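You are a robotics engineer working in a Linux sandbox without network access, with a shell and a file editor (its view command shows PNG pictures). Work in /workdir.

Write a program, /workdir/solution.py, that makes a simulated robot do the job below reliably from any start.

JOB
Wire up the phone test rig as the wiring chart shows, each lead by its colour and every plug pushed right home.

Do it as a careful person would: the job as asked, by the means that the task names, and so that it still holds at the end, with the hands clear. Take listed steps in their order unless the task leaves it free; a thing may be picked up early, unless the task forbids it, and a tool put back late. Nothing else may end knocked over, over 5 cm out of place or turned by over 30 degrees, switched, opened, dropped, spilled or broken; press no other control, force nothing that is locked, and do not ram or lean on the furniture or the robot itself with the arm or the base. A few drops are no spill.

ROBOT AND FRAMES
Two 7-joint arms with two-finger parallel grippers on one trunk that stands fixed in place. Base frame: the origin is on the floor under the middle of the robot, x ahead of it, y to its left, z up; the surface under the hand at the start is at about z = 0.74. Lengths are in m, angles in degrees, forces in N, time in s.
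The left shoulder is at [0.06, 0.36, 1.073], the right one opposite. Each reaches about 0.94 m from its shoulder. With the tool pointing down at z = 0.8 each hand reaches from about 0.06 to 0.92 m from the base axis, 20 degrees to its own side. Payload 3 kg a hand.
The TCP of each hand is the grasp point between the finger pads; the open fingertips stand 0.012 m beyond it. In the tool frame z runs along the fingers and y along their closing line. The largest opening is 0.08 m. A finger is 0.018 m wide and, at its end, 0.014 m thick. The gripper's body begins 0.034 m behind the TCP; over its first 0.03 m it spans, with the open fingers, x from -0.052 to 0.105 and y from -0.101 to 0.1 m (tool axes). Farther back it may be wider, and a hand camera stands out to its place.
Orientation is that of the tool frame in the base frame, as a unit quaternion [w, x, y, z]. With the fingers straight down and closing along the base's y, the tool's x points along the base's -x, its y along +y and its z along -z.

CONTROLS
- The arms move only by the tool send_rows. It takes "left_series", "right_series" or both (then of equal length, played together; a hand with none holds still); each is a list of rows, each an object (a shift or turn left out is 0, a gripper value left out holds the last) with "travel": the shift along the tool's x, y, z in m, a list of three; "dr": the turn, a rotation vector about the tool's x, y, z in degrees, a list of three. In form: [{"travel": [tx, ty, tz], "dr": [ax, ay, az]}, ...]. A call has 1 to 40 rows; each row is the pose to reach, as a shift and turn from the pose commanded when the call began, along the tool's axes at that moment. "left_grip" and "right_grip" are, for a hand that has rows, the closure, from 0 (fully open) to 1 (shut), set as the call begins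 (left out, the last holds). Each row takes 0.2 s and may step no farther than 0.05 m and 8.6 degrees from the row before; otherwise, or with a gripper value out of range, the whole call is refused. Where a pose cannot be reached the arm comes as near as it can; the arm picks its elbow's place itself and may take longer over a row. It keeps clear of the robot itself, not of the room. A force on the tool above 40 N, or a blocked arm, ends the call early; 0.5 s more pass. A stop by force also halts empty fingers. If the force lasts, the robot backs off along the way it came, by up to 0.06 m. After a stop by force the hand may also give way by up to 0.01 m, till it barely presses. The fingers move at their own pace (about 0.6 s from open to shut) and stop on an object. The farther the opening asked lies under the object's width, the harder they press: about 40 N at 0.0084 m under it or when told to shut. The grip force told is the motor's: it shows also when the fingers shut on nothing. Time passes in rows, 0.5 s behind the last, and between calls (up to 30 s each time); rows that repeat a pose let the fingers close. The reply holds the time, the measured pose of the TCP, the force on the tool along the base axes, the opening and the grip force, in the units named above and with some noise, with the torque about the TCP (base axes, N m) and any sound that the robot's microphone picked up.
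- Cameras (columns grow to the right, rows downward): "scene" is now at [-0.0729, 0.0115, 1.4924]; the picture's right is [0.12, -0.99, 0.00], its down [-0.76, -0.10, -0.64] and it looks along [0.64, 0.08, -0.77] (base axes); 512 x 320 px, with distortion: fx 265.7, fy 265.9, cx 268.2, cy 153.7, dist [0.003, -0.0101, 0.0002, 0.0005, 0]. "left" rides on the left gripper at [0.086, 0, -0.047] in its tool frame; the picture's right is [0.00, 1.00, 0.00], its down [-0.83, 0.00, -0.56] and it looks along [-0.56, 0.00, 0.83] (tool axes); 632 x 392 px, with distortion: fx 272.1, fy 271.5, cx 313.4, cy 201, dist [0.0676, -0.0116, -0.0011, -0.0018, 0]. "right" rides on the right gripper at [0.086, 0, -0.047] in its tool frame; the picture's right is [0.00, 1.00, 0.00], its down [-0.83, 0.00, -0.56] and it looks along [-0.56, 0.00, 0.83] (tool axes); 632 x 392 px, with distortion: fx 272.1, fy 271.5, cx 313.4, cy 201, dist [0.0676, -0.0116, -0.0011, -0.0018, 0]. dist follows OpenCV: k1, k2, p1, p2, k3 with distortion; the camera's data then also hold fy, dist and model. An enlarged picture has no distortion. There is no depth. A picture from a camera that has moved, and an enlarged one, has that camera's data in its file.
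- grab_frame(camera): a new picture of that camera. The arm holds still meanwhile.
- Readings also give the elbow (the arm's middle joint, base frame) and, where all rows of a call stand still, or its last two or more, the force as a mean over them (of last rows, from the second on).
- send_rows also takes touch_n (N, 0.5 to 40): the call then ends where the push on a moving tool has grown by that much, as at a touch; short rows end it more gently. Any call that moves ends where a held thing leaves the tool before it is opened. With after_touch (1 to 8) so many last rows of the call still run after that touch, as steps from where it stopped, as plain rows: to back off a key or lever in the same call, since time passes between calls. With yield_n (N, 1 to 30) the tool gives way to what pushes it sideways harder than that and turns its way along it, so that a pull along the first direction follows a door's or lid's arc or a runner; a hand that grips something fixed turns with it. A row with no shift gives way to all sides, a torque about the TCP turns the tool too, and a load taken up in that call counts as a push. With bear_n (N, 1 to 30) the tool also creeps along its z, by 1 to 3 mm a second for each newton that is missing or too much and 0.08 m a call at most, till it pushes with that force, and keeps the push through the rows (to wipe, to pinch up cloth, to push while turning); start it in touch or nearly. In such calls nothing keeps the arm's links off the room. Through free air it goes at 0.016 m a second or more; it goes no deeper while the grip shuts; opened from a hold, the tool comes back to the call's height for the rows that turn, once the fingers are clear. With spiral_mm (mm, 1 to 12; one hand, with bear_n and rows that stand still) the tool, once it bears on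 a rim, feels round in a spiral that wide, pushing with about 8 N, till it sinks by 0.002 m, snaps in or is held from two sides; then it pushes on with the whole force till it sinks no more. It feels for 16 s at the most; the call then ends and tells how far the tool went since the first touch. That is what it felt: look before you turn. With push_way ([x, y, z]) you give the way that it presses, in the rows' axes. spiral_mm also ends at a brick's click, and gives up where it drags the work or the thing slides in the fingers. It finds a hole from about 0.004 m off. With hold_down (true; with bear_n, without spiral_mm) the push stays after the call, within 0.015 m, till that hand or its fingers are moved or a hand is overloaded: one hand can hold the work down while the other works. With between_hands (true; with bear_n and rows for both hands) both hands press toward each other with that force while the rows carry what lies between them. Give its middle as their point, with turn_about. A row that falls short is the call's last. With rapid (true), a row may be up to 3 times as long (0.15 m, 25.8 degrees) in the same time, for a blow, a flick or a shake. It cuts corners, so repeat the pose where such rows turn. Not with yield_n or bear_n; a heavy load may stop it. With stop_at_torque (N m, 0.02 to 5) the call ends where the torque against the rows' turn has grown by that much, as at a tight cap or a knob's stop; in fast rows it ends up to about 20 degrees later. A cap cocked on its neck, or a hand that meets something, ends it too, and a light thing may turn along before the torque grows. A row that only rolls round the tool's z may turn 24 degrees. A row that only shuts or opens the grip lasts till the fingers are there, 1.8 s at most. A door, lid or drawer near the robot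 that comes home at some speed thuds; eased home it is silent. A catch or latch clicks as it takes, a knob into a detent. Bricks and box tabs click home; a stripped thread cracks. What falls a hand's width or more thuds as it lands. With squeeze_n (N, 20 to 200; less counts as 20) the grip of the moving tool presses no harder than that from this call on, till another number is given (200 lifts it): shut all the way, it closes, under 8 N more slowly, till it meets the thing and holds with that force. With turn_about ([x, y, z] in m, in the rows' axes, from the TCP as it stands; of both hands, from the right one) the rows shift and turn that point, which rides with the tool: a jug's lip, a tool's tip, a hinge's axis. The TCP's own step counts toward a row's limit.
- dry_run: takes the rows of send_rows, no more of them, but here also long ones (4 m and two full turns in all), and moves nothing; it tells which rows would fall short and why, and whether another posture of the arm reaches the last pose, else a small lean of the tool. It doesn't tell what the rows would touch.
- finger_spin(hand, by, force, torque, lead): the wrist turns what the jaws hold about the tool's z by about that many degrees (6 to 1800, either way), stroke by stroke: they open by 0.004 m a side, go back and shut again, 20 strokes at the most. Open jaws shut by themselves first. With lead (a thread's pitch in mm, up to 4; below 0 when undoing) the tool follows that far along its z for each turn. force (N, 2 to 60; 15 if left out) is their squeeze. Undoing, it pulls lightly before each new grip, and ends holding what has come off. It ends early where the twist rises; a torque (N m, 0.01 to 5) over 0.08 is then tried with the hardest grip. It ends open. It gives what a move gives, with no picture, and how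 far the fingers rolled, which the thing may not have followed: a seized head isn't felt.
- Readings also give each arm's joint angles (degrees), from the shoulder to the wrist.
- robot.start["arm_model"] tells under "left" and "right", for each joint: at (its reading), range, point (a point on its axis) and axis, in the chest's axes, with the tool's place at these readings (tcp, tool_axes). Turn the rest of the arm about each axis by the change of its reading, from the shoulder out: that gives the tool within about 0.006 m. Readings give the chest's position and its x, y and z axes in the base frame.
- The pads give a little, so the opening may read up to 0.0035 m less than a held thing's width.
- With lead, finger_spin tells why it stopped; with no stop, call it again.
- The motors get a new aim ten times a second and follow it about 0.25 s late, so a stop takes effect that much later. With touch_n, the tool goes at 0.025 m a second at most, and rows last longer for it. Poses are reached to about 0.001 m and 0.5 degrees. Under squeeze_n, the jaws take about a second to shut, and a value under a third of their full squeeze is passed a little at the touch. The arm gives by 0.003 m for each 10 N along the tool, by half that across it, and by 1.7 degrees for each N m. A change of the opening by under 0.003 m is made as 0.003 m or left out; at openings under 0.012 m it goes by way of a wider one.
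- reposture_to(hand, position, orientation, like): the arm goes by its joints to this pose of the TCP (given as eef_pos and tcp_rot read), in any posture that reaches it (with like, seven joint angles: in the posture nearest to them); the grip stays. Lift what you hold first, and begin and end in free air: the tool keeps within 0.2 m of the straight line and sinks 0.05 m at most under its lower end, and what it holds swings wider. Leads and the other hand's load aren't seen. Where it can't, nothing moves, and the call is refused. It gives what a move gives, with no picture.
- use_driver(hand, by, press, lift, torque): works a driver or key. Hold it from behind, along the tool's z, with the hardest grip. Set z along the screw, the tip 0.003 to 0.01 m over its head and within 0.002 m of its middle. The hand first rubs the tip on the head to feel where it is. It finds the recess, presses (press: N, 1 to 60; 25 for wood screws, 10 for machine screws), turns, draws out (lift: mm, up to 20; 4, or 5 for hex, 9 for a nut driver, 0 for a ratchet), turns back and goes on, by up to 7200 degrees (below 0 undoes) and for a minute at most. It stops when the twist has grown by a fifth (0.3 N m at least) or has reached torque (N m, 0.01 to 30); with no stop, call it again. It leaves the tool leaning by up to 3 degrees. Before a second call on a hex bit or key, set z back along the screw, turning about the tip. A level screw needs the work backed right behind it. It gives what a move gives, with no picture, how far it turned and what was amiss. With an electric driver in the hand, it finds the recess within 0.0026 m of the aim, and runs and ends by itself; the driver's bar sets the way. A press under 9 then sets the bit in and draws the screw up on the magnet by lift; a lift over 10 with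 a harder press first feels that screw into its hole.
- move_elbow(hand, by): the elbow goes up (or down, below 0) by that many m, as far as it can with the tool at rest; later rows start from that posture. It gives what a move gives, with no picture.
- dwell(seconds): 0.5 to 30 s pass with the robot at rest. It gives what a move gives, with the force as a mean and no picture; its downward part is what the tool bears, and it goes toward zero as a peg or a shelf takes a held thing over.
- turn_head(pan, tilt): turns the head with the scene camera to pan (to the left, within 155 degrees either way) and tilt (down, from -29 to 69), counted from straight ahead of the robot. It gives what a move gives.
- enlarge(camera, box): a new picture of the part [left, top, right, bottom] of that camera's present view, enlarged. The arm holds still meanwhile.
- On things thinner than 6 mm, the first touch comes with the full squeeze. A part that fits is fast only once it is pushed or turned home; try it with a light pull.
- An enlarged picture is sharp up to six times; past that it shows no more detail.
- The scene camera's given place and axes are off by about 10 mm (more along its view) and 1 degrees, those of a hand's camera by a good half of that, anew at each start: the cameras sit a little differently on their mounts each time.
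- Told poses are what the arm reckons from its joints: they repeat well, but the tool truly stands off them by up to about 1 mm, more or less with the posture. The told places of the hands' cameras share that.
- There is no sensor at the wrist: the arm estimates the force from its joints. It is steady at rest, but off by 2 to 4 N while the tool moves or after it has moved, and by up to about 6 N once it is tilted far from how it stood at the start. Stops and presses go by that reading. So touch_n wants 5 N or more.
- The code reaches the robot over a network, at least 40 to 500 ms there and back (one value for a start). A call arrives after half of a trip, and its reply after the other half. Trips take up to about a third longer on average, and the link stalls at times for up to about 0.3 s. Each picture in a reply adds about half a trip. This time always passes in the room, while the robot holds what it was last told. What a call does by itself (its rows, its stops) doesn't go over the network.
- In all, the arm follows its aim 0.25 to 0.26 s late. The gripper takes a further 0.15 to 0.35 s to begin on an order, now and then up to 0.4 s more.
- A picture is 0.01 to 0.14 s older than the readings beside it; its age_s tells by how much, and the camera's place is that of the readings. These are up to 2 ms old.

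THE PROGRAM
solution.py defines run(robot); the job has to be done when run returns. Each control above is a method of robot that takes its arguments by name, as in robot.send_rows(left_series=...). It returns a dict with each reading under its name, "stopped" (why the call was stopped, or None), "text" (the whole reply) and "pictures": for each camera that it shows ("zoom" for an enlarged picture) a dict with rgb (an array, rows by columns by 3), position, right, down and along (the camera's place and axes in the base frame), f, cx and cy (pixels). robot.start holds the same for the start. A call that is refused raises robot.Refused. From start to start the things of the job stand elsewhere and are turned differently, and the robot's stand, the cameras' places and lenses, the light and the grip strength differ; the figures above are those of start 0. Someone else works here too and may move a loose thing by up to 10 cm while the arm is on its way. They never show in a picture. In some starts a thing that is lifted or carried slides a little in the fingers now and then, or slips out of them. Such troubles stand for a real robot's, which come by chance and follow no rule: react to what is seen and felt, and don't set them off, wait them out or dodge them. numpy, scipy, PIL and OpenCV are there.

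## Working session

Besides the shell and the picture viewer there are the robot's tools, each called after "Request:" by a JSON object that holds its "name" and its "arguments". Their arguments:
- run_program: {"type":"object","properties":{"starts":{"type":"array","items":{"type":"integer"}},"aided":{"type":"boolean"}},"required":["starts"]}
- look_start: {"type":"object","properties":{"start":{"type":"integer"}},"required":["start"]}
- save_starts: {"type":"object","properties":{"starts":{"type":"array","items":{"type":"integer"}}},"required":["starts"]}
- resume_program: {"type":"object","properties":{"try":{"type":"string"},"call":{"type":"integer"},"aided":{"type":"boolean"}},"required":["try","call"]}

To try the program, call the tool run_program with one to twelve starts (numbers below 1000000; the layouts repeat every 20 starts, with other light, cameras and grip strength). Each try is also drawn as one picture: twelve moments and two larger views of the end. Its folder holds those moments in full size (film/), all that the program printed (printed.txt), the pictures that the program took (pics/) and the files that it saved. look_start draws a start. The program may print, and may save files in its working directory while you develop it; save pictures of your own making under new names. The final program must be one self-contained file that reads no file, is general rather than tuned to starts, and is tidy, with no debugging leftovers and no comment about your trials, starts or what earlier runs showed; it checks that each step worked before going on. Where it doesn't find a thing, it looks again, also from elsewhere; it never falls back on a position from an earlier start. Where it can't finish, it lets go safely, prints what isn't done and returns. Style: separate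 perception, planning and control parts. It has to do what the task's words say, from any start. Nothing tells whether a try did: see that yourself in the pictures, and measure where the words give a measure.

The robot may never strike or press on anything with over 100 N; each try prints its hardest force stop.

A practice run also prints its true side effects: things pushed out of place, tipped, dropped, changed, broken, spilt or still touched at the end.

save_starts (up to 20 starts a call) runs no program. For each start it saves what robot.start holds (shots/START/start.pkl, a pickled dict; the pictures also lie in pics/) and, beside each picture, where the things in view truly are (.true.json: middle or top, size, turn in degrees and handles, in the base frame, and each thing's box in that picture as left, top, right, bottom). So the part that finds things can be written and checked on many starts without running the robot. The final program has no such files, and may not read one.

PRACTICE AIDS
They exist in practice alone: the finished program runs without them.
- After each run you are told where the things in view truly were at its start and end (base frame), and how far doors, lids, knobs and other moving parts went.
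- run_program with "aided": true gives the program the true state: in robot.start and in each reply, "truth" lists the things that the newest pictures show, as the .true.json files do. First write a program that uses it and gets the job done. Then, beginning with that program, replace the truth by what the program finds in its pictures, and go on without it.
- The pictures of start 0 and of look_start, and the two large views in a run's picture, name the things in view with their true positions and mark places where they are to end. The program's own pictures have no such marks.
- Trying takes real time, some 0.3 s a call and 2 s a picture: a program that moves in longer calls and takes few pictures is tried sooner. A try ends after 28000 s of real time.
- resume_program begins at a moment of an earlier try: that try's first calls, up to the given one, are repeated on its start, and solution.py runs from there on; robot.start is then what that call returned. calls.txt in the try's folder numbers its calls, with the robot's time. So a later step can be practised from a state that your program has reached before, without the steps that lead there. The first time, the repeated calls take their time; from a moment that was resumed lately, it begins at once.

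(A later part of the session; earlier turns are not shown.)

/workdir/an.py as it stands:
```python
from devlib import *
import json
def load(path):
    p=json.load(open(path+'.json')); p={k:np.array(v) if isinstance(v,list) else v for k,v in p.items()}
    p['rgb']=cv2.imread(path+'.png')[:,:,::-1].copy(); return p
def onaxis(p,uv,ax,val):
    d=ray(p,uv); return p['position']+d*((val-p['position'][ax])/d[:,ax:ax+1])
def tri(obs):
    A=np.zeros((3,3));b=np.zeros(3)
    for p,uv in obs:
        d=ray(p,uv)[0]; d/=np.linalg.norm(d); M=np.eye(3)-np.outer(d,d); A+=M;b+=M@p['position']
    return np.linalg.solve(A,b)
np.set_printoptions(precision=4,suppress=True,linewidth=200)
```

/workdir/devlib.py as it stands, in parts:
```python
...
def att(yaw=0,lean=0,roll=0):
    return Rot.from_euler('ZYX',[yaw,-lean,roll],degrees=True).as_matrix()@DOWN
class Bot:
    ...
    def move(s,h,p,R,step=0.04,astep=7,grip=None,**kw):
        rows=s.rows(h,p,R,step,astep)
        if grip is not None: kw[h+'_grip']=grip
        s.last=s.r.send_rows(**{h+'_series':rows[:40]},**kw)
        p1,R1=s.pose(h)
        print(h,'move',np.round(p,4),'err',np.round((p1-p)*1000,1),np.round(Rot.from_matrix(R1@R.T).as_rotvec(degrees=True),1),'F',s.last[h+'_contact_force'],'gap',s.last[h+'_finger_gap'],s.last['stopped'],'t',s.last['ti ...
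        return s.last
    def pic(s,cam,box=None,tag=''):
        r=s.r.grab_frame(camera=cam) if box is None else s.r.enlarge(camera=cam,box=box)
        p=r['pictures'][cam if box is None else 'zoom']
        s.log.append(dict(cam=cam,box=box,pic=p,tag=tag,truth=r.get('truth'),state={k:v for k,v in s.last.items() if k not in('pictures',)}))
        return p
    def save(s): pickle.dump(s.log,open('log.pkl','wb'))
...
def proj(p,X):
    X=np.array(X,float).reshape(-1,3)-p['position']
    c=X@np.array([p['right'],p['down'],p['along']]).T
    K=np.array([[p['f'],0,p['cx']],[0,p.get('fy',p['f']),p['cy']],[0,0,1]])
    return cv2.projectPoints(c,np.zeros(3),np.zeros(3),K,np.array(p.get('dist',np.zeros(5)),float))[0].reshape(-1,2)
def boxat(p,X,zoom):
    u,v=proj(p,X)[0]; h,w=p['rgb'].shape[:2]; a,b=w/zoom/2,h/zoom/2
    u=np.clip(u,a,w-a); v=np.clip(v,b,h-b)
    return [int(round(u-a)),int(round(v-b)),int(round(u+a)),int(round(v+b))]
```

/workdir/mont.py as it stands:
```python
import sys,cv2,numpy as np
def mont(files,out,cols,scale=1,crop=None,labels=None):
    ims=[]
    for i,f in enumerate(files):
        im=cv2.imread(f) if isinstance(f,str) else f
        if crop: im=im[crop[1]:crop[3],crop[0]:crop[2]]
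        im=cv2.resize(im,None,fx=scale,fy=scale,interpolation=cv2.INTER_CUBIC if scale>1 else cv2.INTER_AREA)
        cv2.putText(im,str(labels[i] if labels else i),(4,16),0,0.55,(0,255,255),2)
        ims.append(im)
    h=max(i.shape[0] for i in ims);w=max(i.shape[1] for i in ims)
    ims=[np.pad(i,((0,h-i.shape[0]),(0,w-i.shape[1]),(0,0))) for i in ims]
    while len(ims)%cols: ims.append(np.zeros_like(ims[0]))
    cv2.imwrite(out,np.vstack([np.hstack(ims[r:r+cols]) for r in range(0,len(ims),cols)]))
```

View /workdir/tmp/a.png

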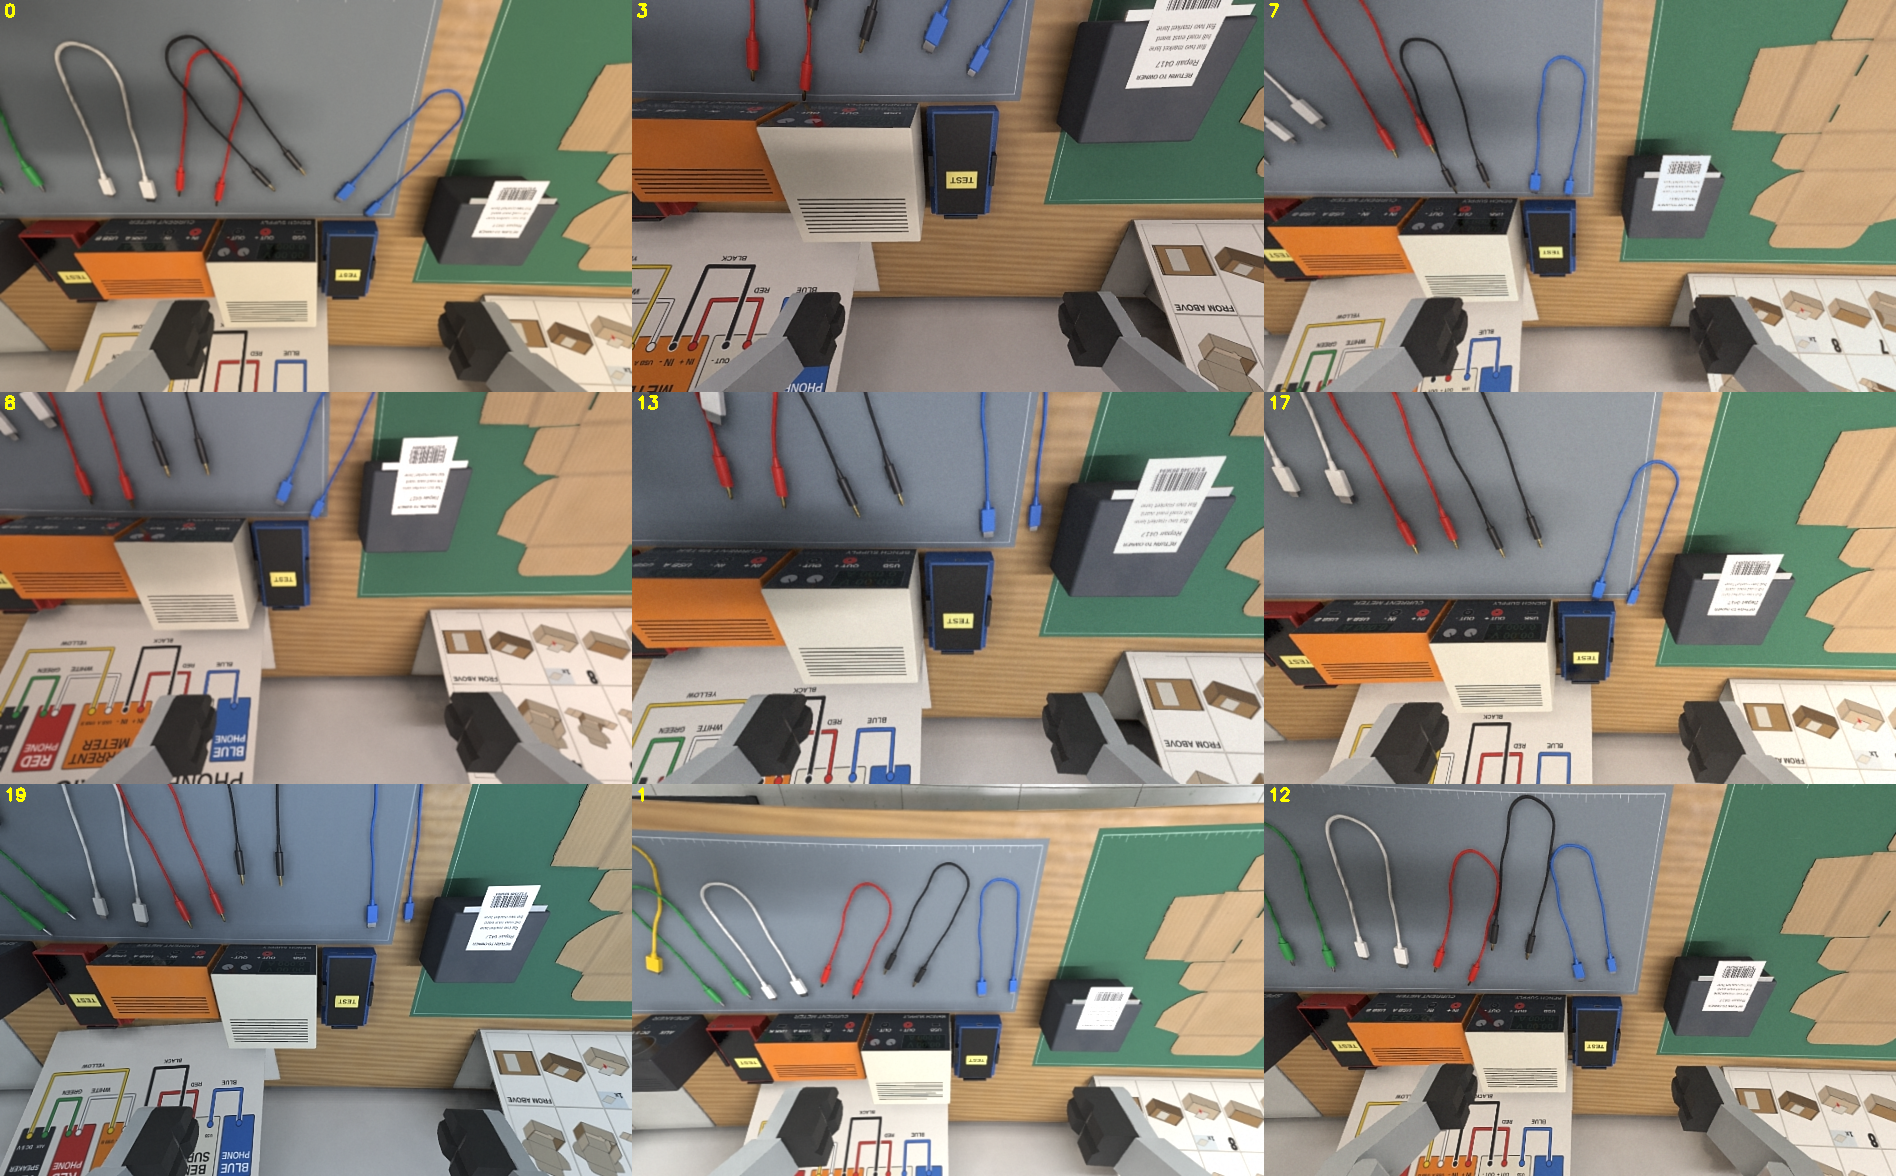

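```bash
cd /workdir; cat > t1.py <<'E'
from an import *
from mont import mont
ims=[]
def topview(p,z,x0,x1,y0,y1,res):
    xs=np.arange(x1,x0,-res); ys=np.arange(y1,y0,-res)
    X,Y=np.meshgrid(xs,ys,indexing='ij')
    uv=proj(p,np.stack([X,Y,np.full_like(X,z)],-1)).reshape(X.shape+(2,)).astype(np.float32)
    return cv2.remap(p['rgb'],uv[...,0],uv[...,1],cv2.INTER_CUBIC),xs,ys
for i in range(20):
    p=load(f'shots/{i}/pics/000_scene')
    im,xs,ys=topview(p,0.818,0.5,0.95,-0.5,0.65,0.002)
    hsv=cv2.cvtColor(im,cv2.COLOR_RGB2HSV)
    m=((hsv[...,0]>6)&(hsv[...,0]<19)&(hsv[...,1]>170)&(hsv[...,2]>90)).astype(np.uint8)
    m=cv2.morphologyEx(m,cv2.MORPH_CLOSE,np.ones((7,7)))
    m=cv2.morphologyEx(m,cv2.MORPH_OPEN,np.ones((7,7)))
    n,lab,st,c=cv2.connectedComponentsWithStats(m); k=1+np.argmax(st[1:,4])
    r=cv2.minAreaRect(np.argwhere(lab==k)[:,::-1].astype(np.float32))
    print(i,round(xs[0]-r[0][1]*0.002,3),round(ys[0]-r[0][0]*0.002,3),np.array(r[1])*0.002,round(r[2],1),p['f'],p['position'])
    ims.append(im[:,:,::-1].copy())
mont(ims,'tmp/a.png',3,1)
E
python3 t1.py
```

```text
0 0.74 -0.029 [0.08  0.166] 90.0 265.7 [-0.0729  0.0115  1.4924]
1 0.766 0.082 [0.1702 0.0967] 1.7 283.0 [-0.0747  0.0138  1.5038]
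2 0.651 0.069 [0.09  0.166] 90.0 258.0 [-0.0784  0.013   1.4984]
3 0.656 -0.02 [0.164 0.084] 0.0 233.6 [-0.0789 -0.0051  1.4967]
4 0.674 0.012 [0.0895 0.1687] 89.1 228.8 [-0.0775 -0.0023  1.4983]
5 0.688 0.059 [0.0988 0.1795] 88.0 246.3 [-0.079   0.0059  1.4966]
6 0.716 0.014 [0.084 0.172] 90.0 274.3 [-0.0787 -0.0071  1.497 ]
7 0.745 0.014 [0.098 0.176] 90.0 234.1 [-0.0763 -0.0079  1.5004]
8 0.648 -0.024 [0.1724 0.0854] 1.1 243.2 [-0.0811 -0.006   1.494 ]
9 0.645 -0.042 [0.082 0.172] 90.0 248.5 [-0.0849 -0.0171  1.4915]
10 0.674 -0.151 [0.1787 0.0982] 1.1 238.8 [-0.0876 -0.0218  1.4897]
11 0.709 0.017 [0.086 0.162] 90.0 271.6 [-0.0781  0.0083  1.4979]
12 0.713 -0.045 [0.086 0.17 ] 90.0 229.5 [-0.0754 -0.0093  1.5018]
13 0.709 0.011 [0.09 0.17] 90.0 252.6 [-0.0744  0.0092  1.4953]
14 0.651 -0.119 [0.0925 0.1712] 89.1 254.4 [-0.0821 -0.0172  1.4947]
15 0.761 -0.05 [0.094 0.176] 90.0 227.9 [-0.0748 -0.0114  1.5031]
16 0.621 -0.044 [0.176 0.094] -0.0 221.8 [-0.0808 -0.0077  1.4945]
17 0.705 -0.108 [0.1804 0.0937] 1.5 223.3 [-0.078  -0.0064  1.498 ]
18 0.676 -0.083 [0.088 0.174] 90.0 217.9 [-0.0778 -0.01    1.4987]
19 0.713 0.049 [0.0779 0.1602] 87.7 250.1 [-0.0779  0.0152  1.4996]
```

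View /workdir/tmp/a.png

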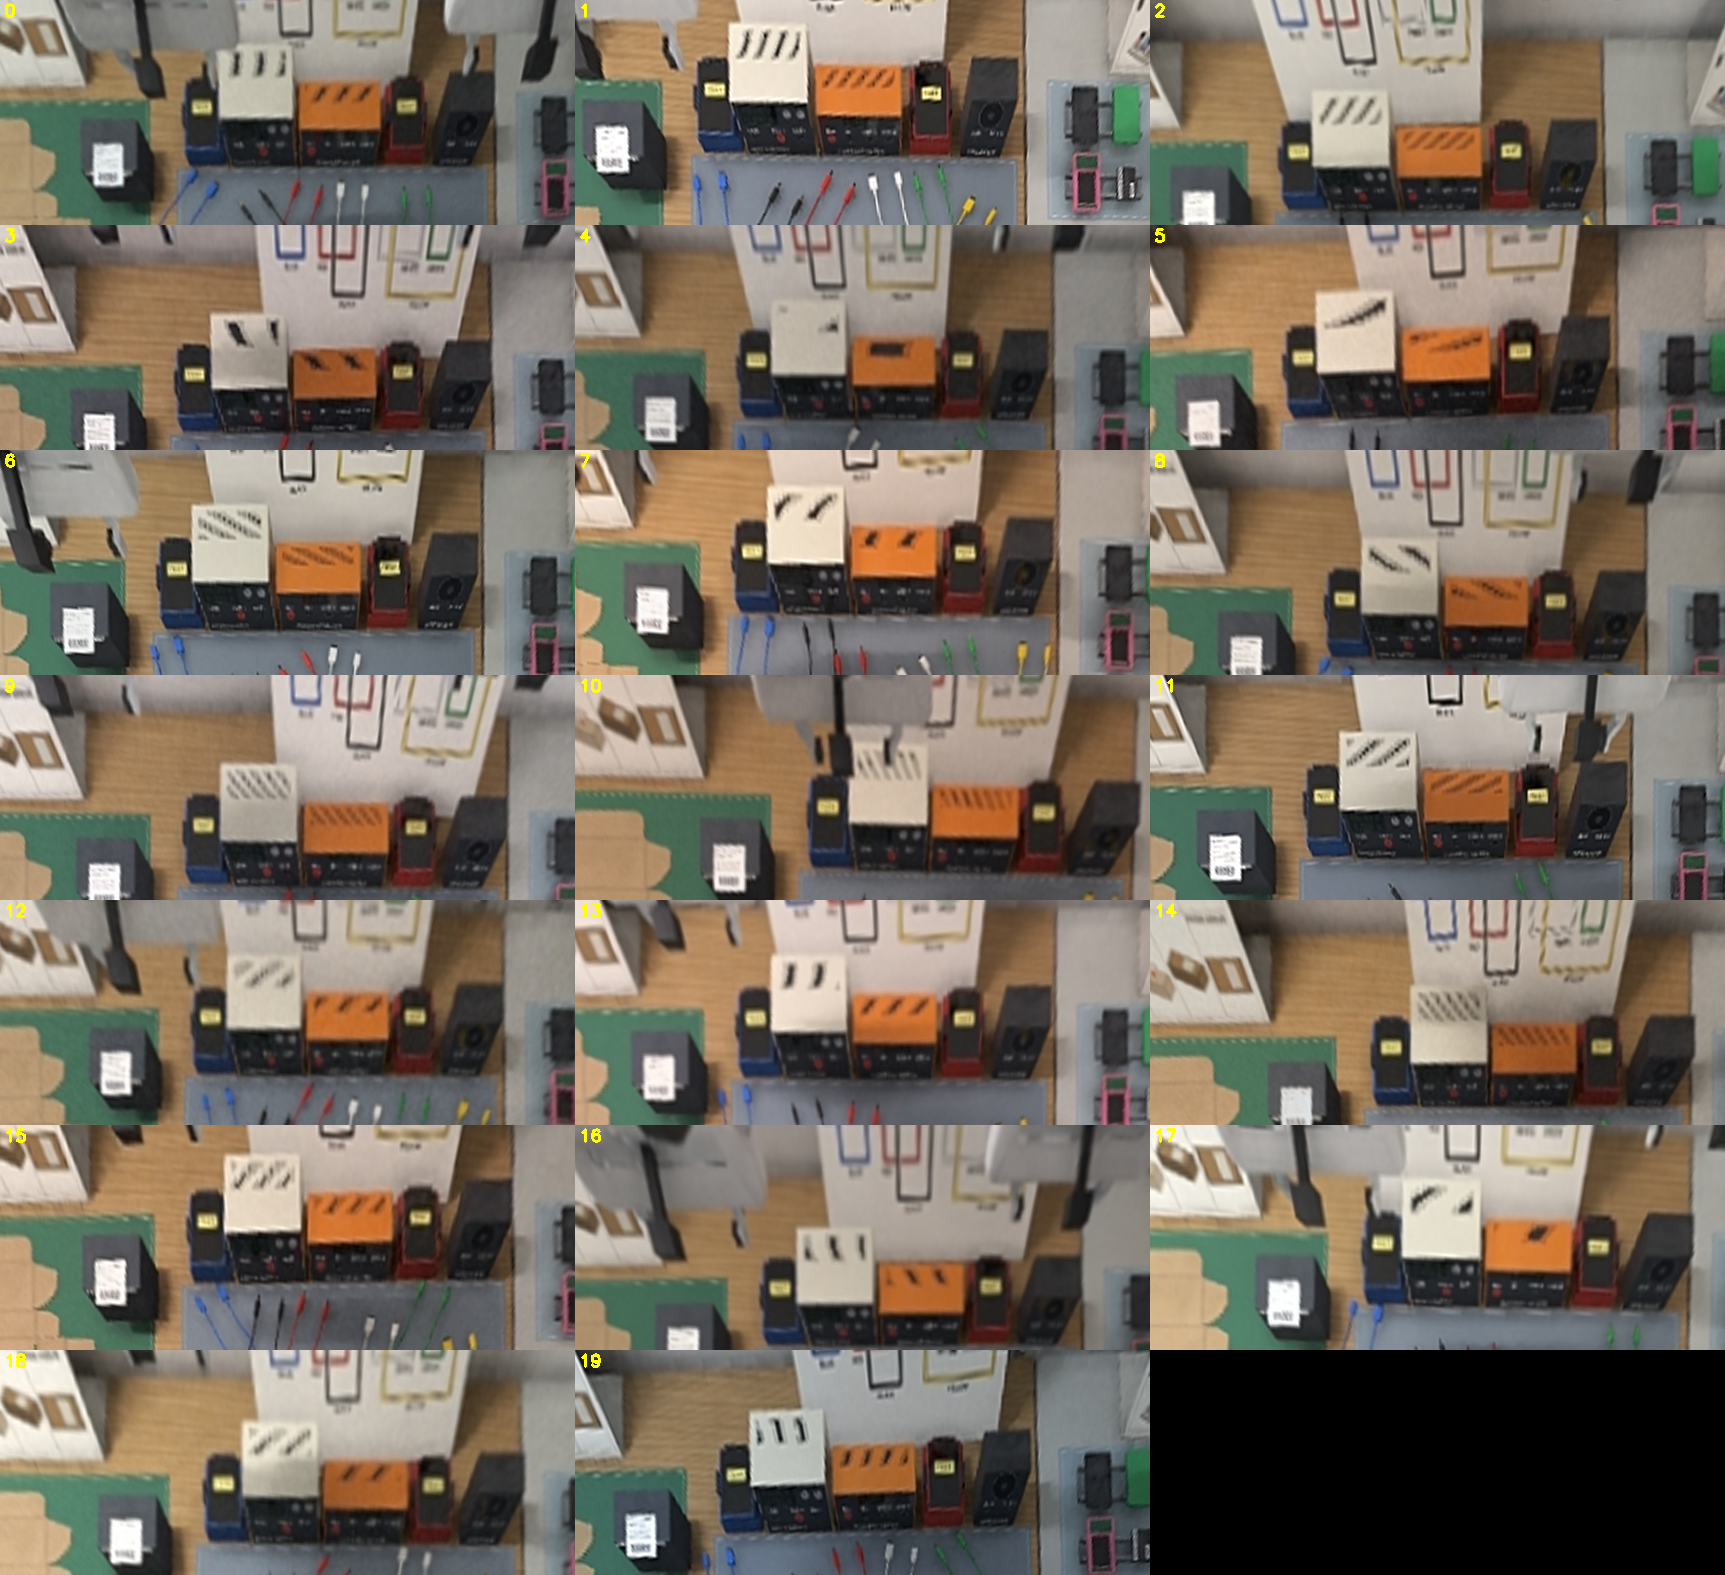

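```bash
cd /workdir; cat >> an.py <<'E'
def faceview(p,x,y0,y1,z0,z1,res):
    zs=np.arange(z1,z0,-res); ys=np.arange(y1,y0,-res)
    Z,Y=np.meshgrid(zs,ys,indexing='ij')
    uv=proj(p,np.stack([np.full_like(Z,x),Y,Z],-1)).reshape(Z.shape+(2,)).astype(np.float32)
    return cv2.remap(p['rgb'],uv[...,0],uv[...,1],cv2.INTER_CUBIC),ys,zs
def topview(p,z,x0,x1,y0,y1,res):
    xs=np.arange(x1,x0,-res); ys=np.arange(y1,y0,-res)
    X,Y=np.meshgrid(xs,ys,indexing='ij')
    uv=proj(p,np.stack([X,Y,np.full_like(X,z)],-1)).reshape(X.shape+(2,)).astype(np.float32)
    return cv2.remap(p['rgb'],uv[...,0],uv[...,1],cv2.INTER_CUBIC),xs,ys
E
cat > t2.py <<'E'
from an import *
from mont import mont
L=lambda n:load('runs/003_start1/pics/'+n)
a,b=L('009_zoom'),L('011_left')
print(tri([(a,(845.5-632,538.5-392)),(b,(1755-1264,651-392)),(L('003_left'),(137,258)),(L('028_left'),(1687-1264,659-392))]))
ims=[]
for n,y in [('004_zoom',0.385),('009_zoom',0.26),('012_zoom',0.085),('018_zoom',-0.08),('019_zoom',-0.18)]:
    im,ys,zs=faceview(L(n),0.717,y-0.085,y+0.085,0.755,0.795,0.0001)
    ims.append(im[:,:,::-1].copy())
mont(ims,'tmp/a.png',1,1)
E
python3 t2.py
```

```text
[0.7041 0.2292 0.776 ]
```

View /workdir/tmp/a.png

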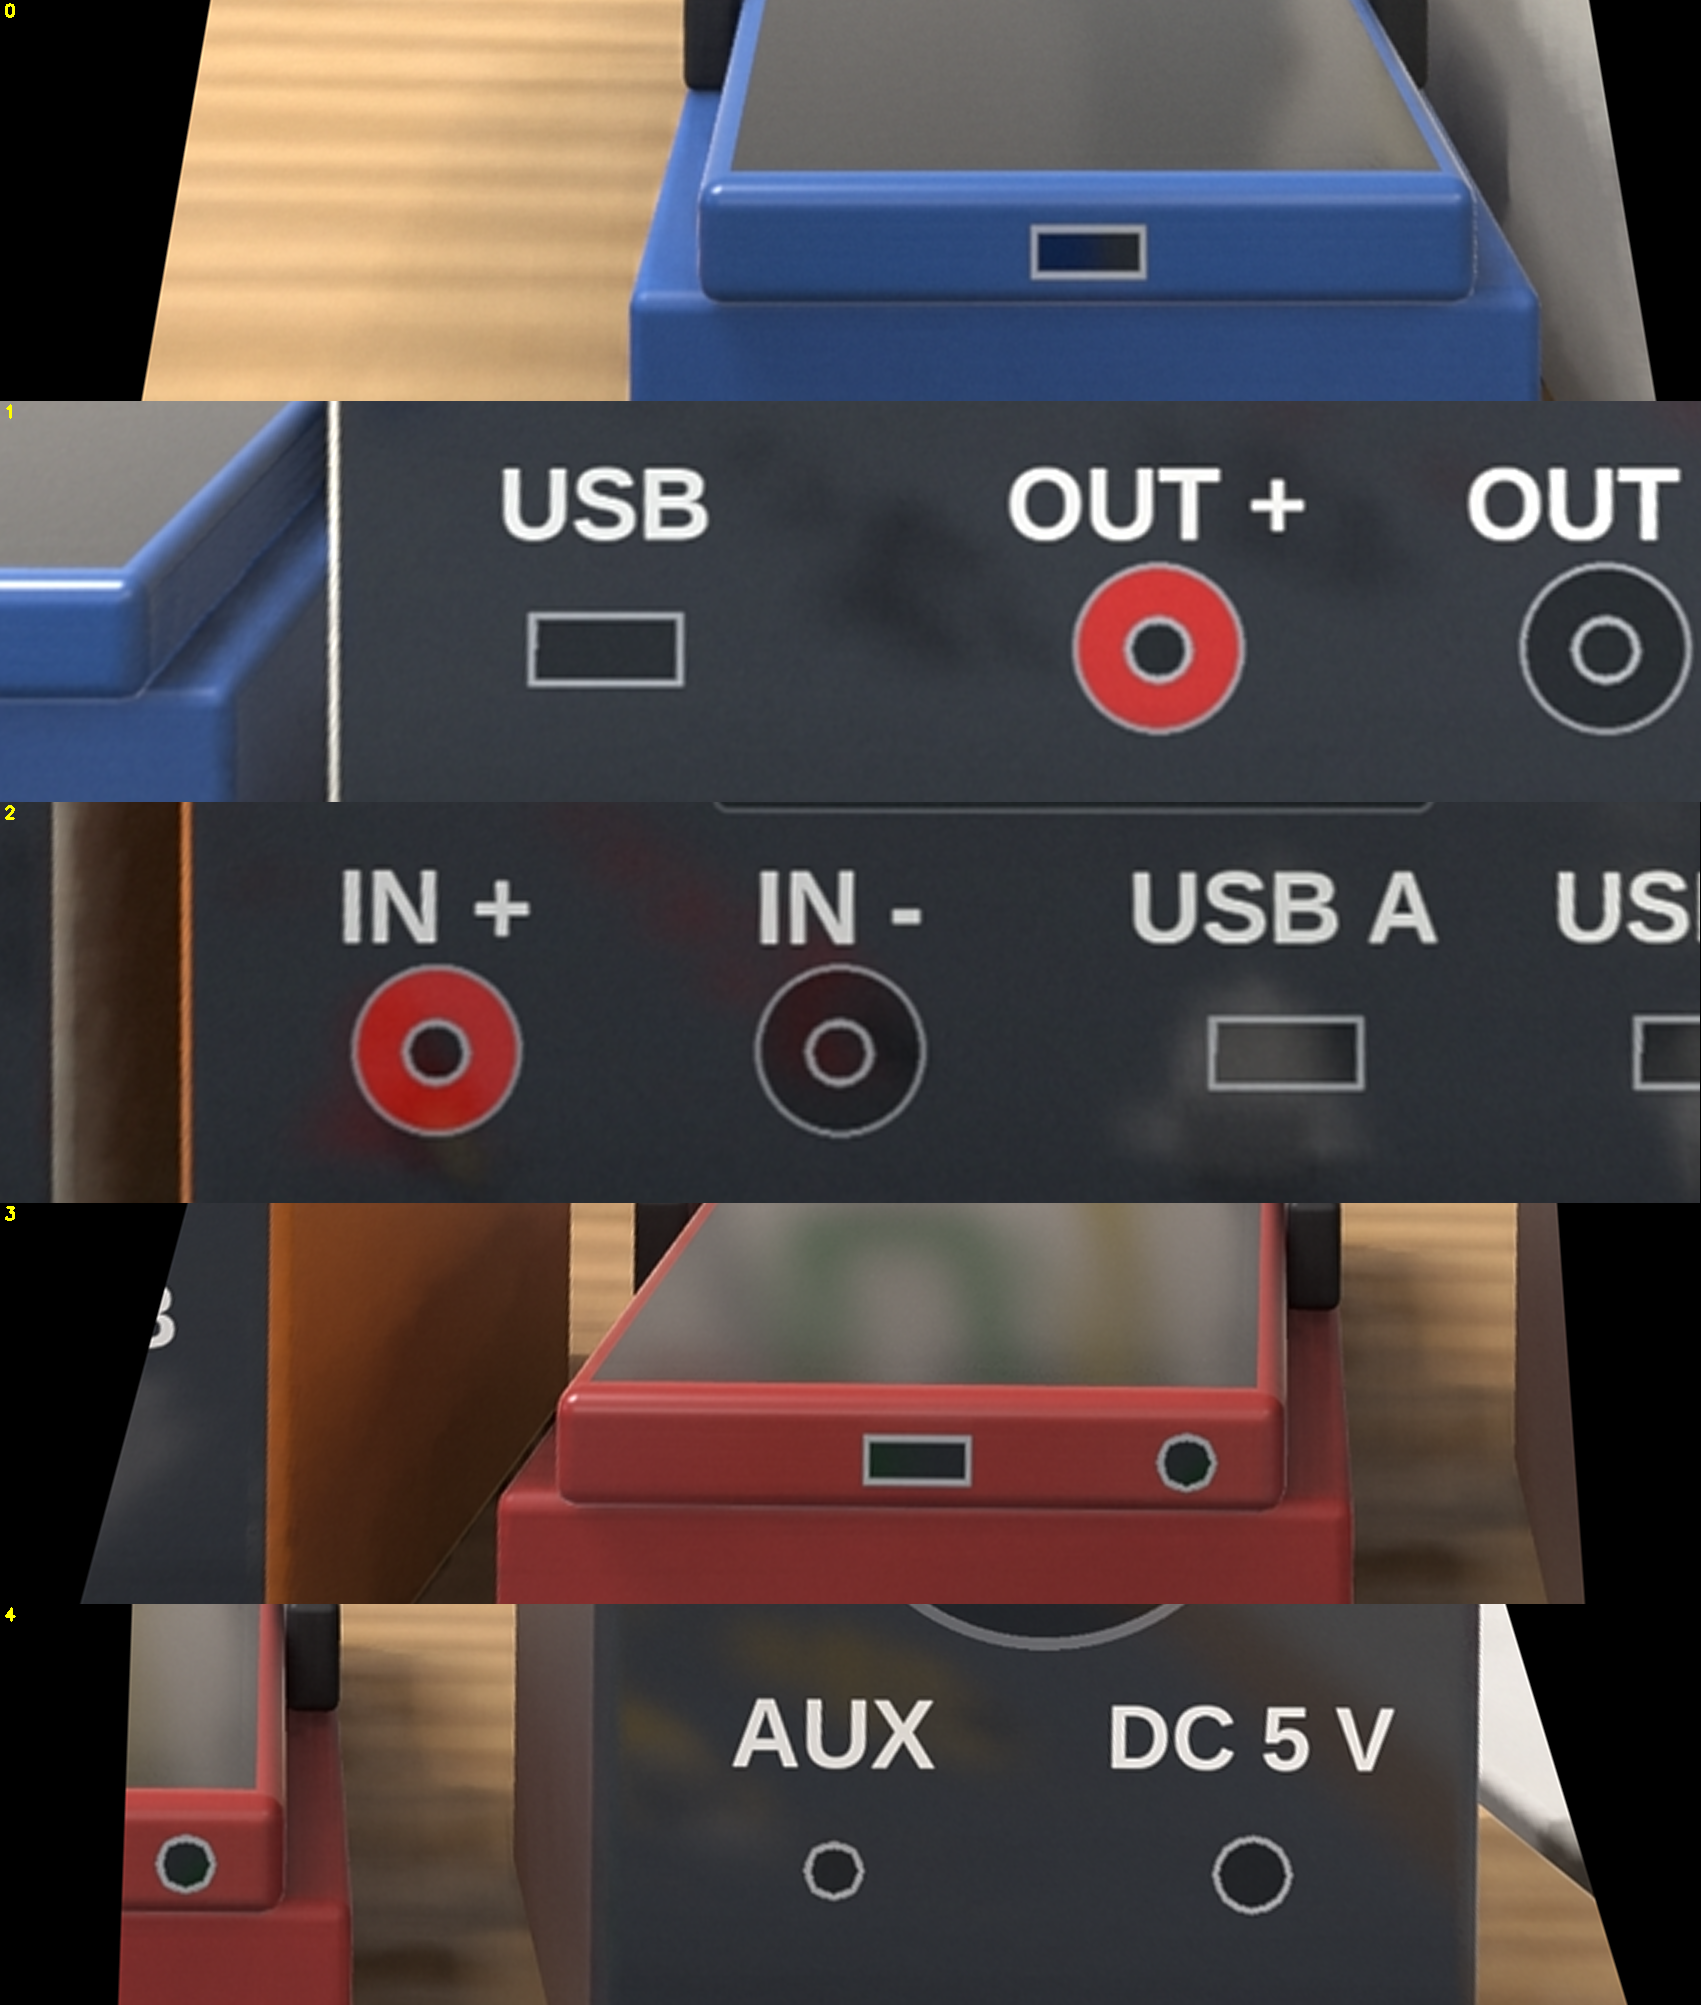

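```bash
cd /workdir; cat >> devlib.py <<'E'
def topview(p,z,x0,x1,y0,y1,res):
    xs=np.arange(x1,x0,-res); ys=np.arange(y1,y0,-res)
    X,Y=np.meshgrid(xs,ys,indexing='ij')
    uv=proj(p,np.stack([X,Y,np.full_like(X,z)],-1)).reshape(X.shape+(2,)).astype(np.float32)
    return cv2.remap(p['rgb'],uv[...,0],uv[...,1],cv2.INTER_CUBIC),xs,ys
def coarse(p):
    im,xs,ys=topview(p,0.818,0.5,0.95,-0.5,0.65,0.002)
    hsv=cv2.cvtColor(im,cv2.COLOR_RGB2HSV)
    m=((hsv[...,0]>6)&(hsv[...,0]<19)&(hsv[...,1]>170)&(hsv[...,2]>90)).astype(np.uint8)
    m=cv2.morphologyEx(m,cv2.MORPH_CLOSE,np.ones((7,7)))
    m=cv2.morphologyEx(m,cv2.MORPH_OPEN,np.ones((7,7)))
    n,lab,st,c=cv2.connectedComponentsWithStats(m); k=1+np.argmax(st[1:,4])
    r=cv2.minAreaRect(np.argwhere(lab==k)[:,::-1].astype(np.float32))
    return np.array([xs[0]-r[0][1]*0.002-0.045,ys[0]-r[0][0]*0.002,0.775])
CAMP=np.array([0.086,0,-0.047]); CAMA=np.array([-0.56,0,0.828])
def lookpose(X,R,d): return X-R@(CAMP+CAMA*d)
E
cat > exp2.py <<'E'
def run(robot):
    b=Bot(robot)
    c=coarse(robot.start['pictures']['scene'])
    print(c)
    b.move('right',[0.40,-0.5,1.05],att()); b.move('left',[0.40,0.5,1.05],att())
    p=b.pic('scene',tag='scene'); b.pic('scene',boxat(p,c+[0.25,0,0.15],2.5),tag='chart')
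    for h,dy,s in (('left',0.155,1),('right',-0.15,-1)):
        X=c+[0,dy,0]
        R=att(0,-25); b.move(h,lookpose(c+[-0.13,dy*1.2,-0.035],R,0.33),R); p=b.pic(h,tag='top')
        for yaw,lean,d in ((0,20,0.22),(35,25,0.2),(0,0,0.2),(-35,25,0.2),(0,40,0.2)):
            R=att(yaw,lean); b.move(h,lookpose(X,R,d)+[0,0,0.03*(lean>30)],R)
            if not yaw and lean==20: p=b.pic(h,tag='wide')
            b.pic(h,[105,65,527,327],tag='cal')
        if h=='left':
            R=att(0,0); b.move(h,lookpose(c+[-0.02,0.42,0],R,0.3),R); b.pic(h,tag='printer')
        b.move(h,[0.40,s*0.5,1.05],att())
    b.save()
E
cat devlib.py exp2.py > solution.py
```

```text
(no output)
```

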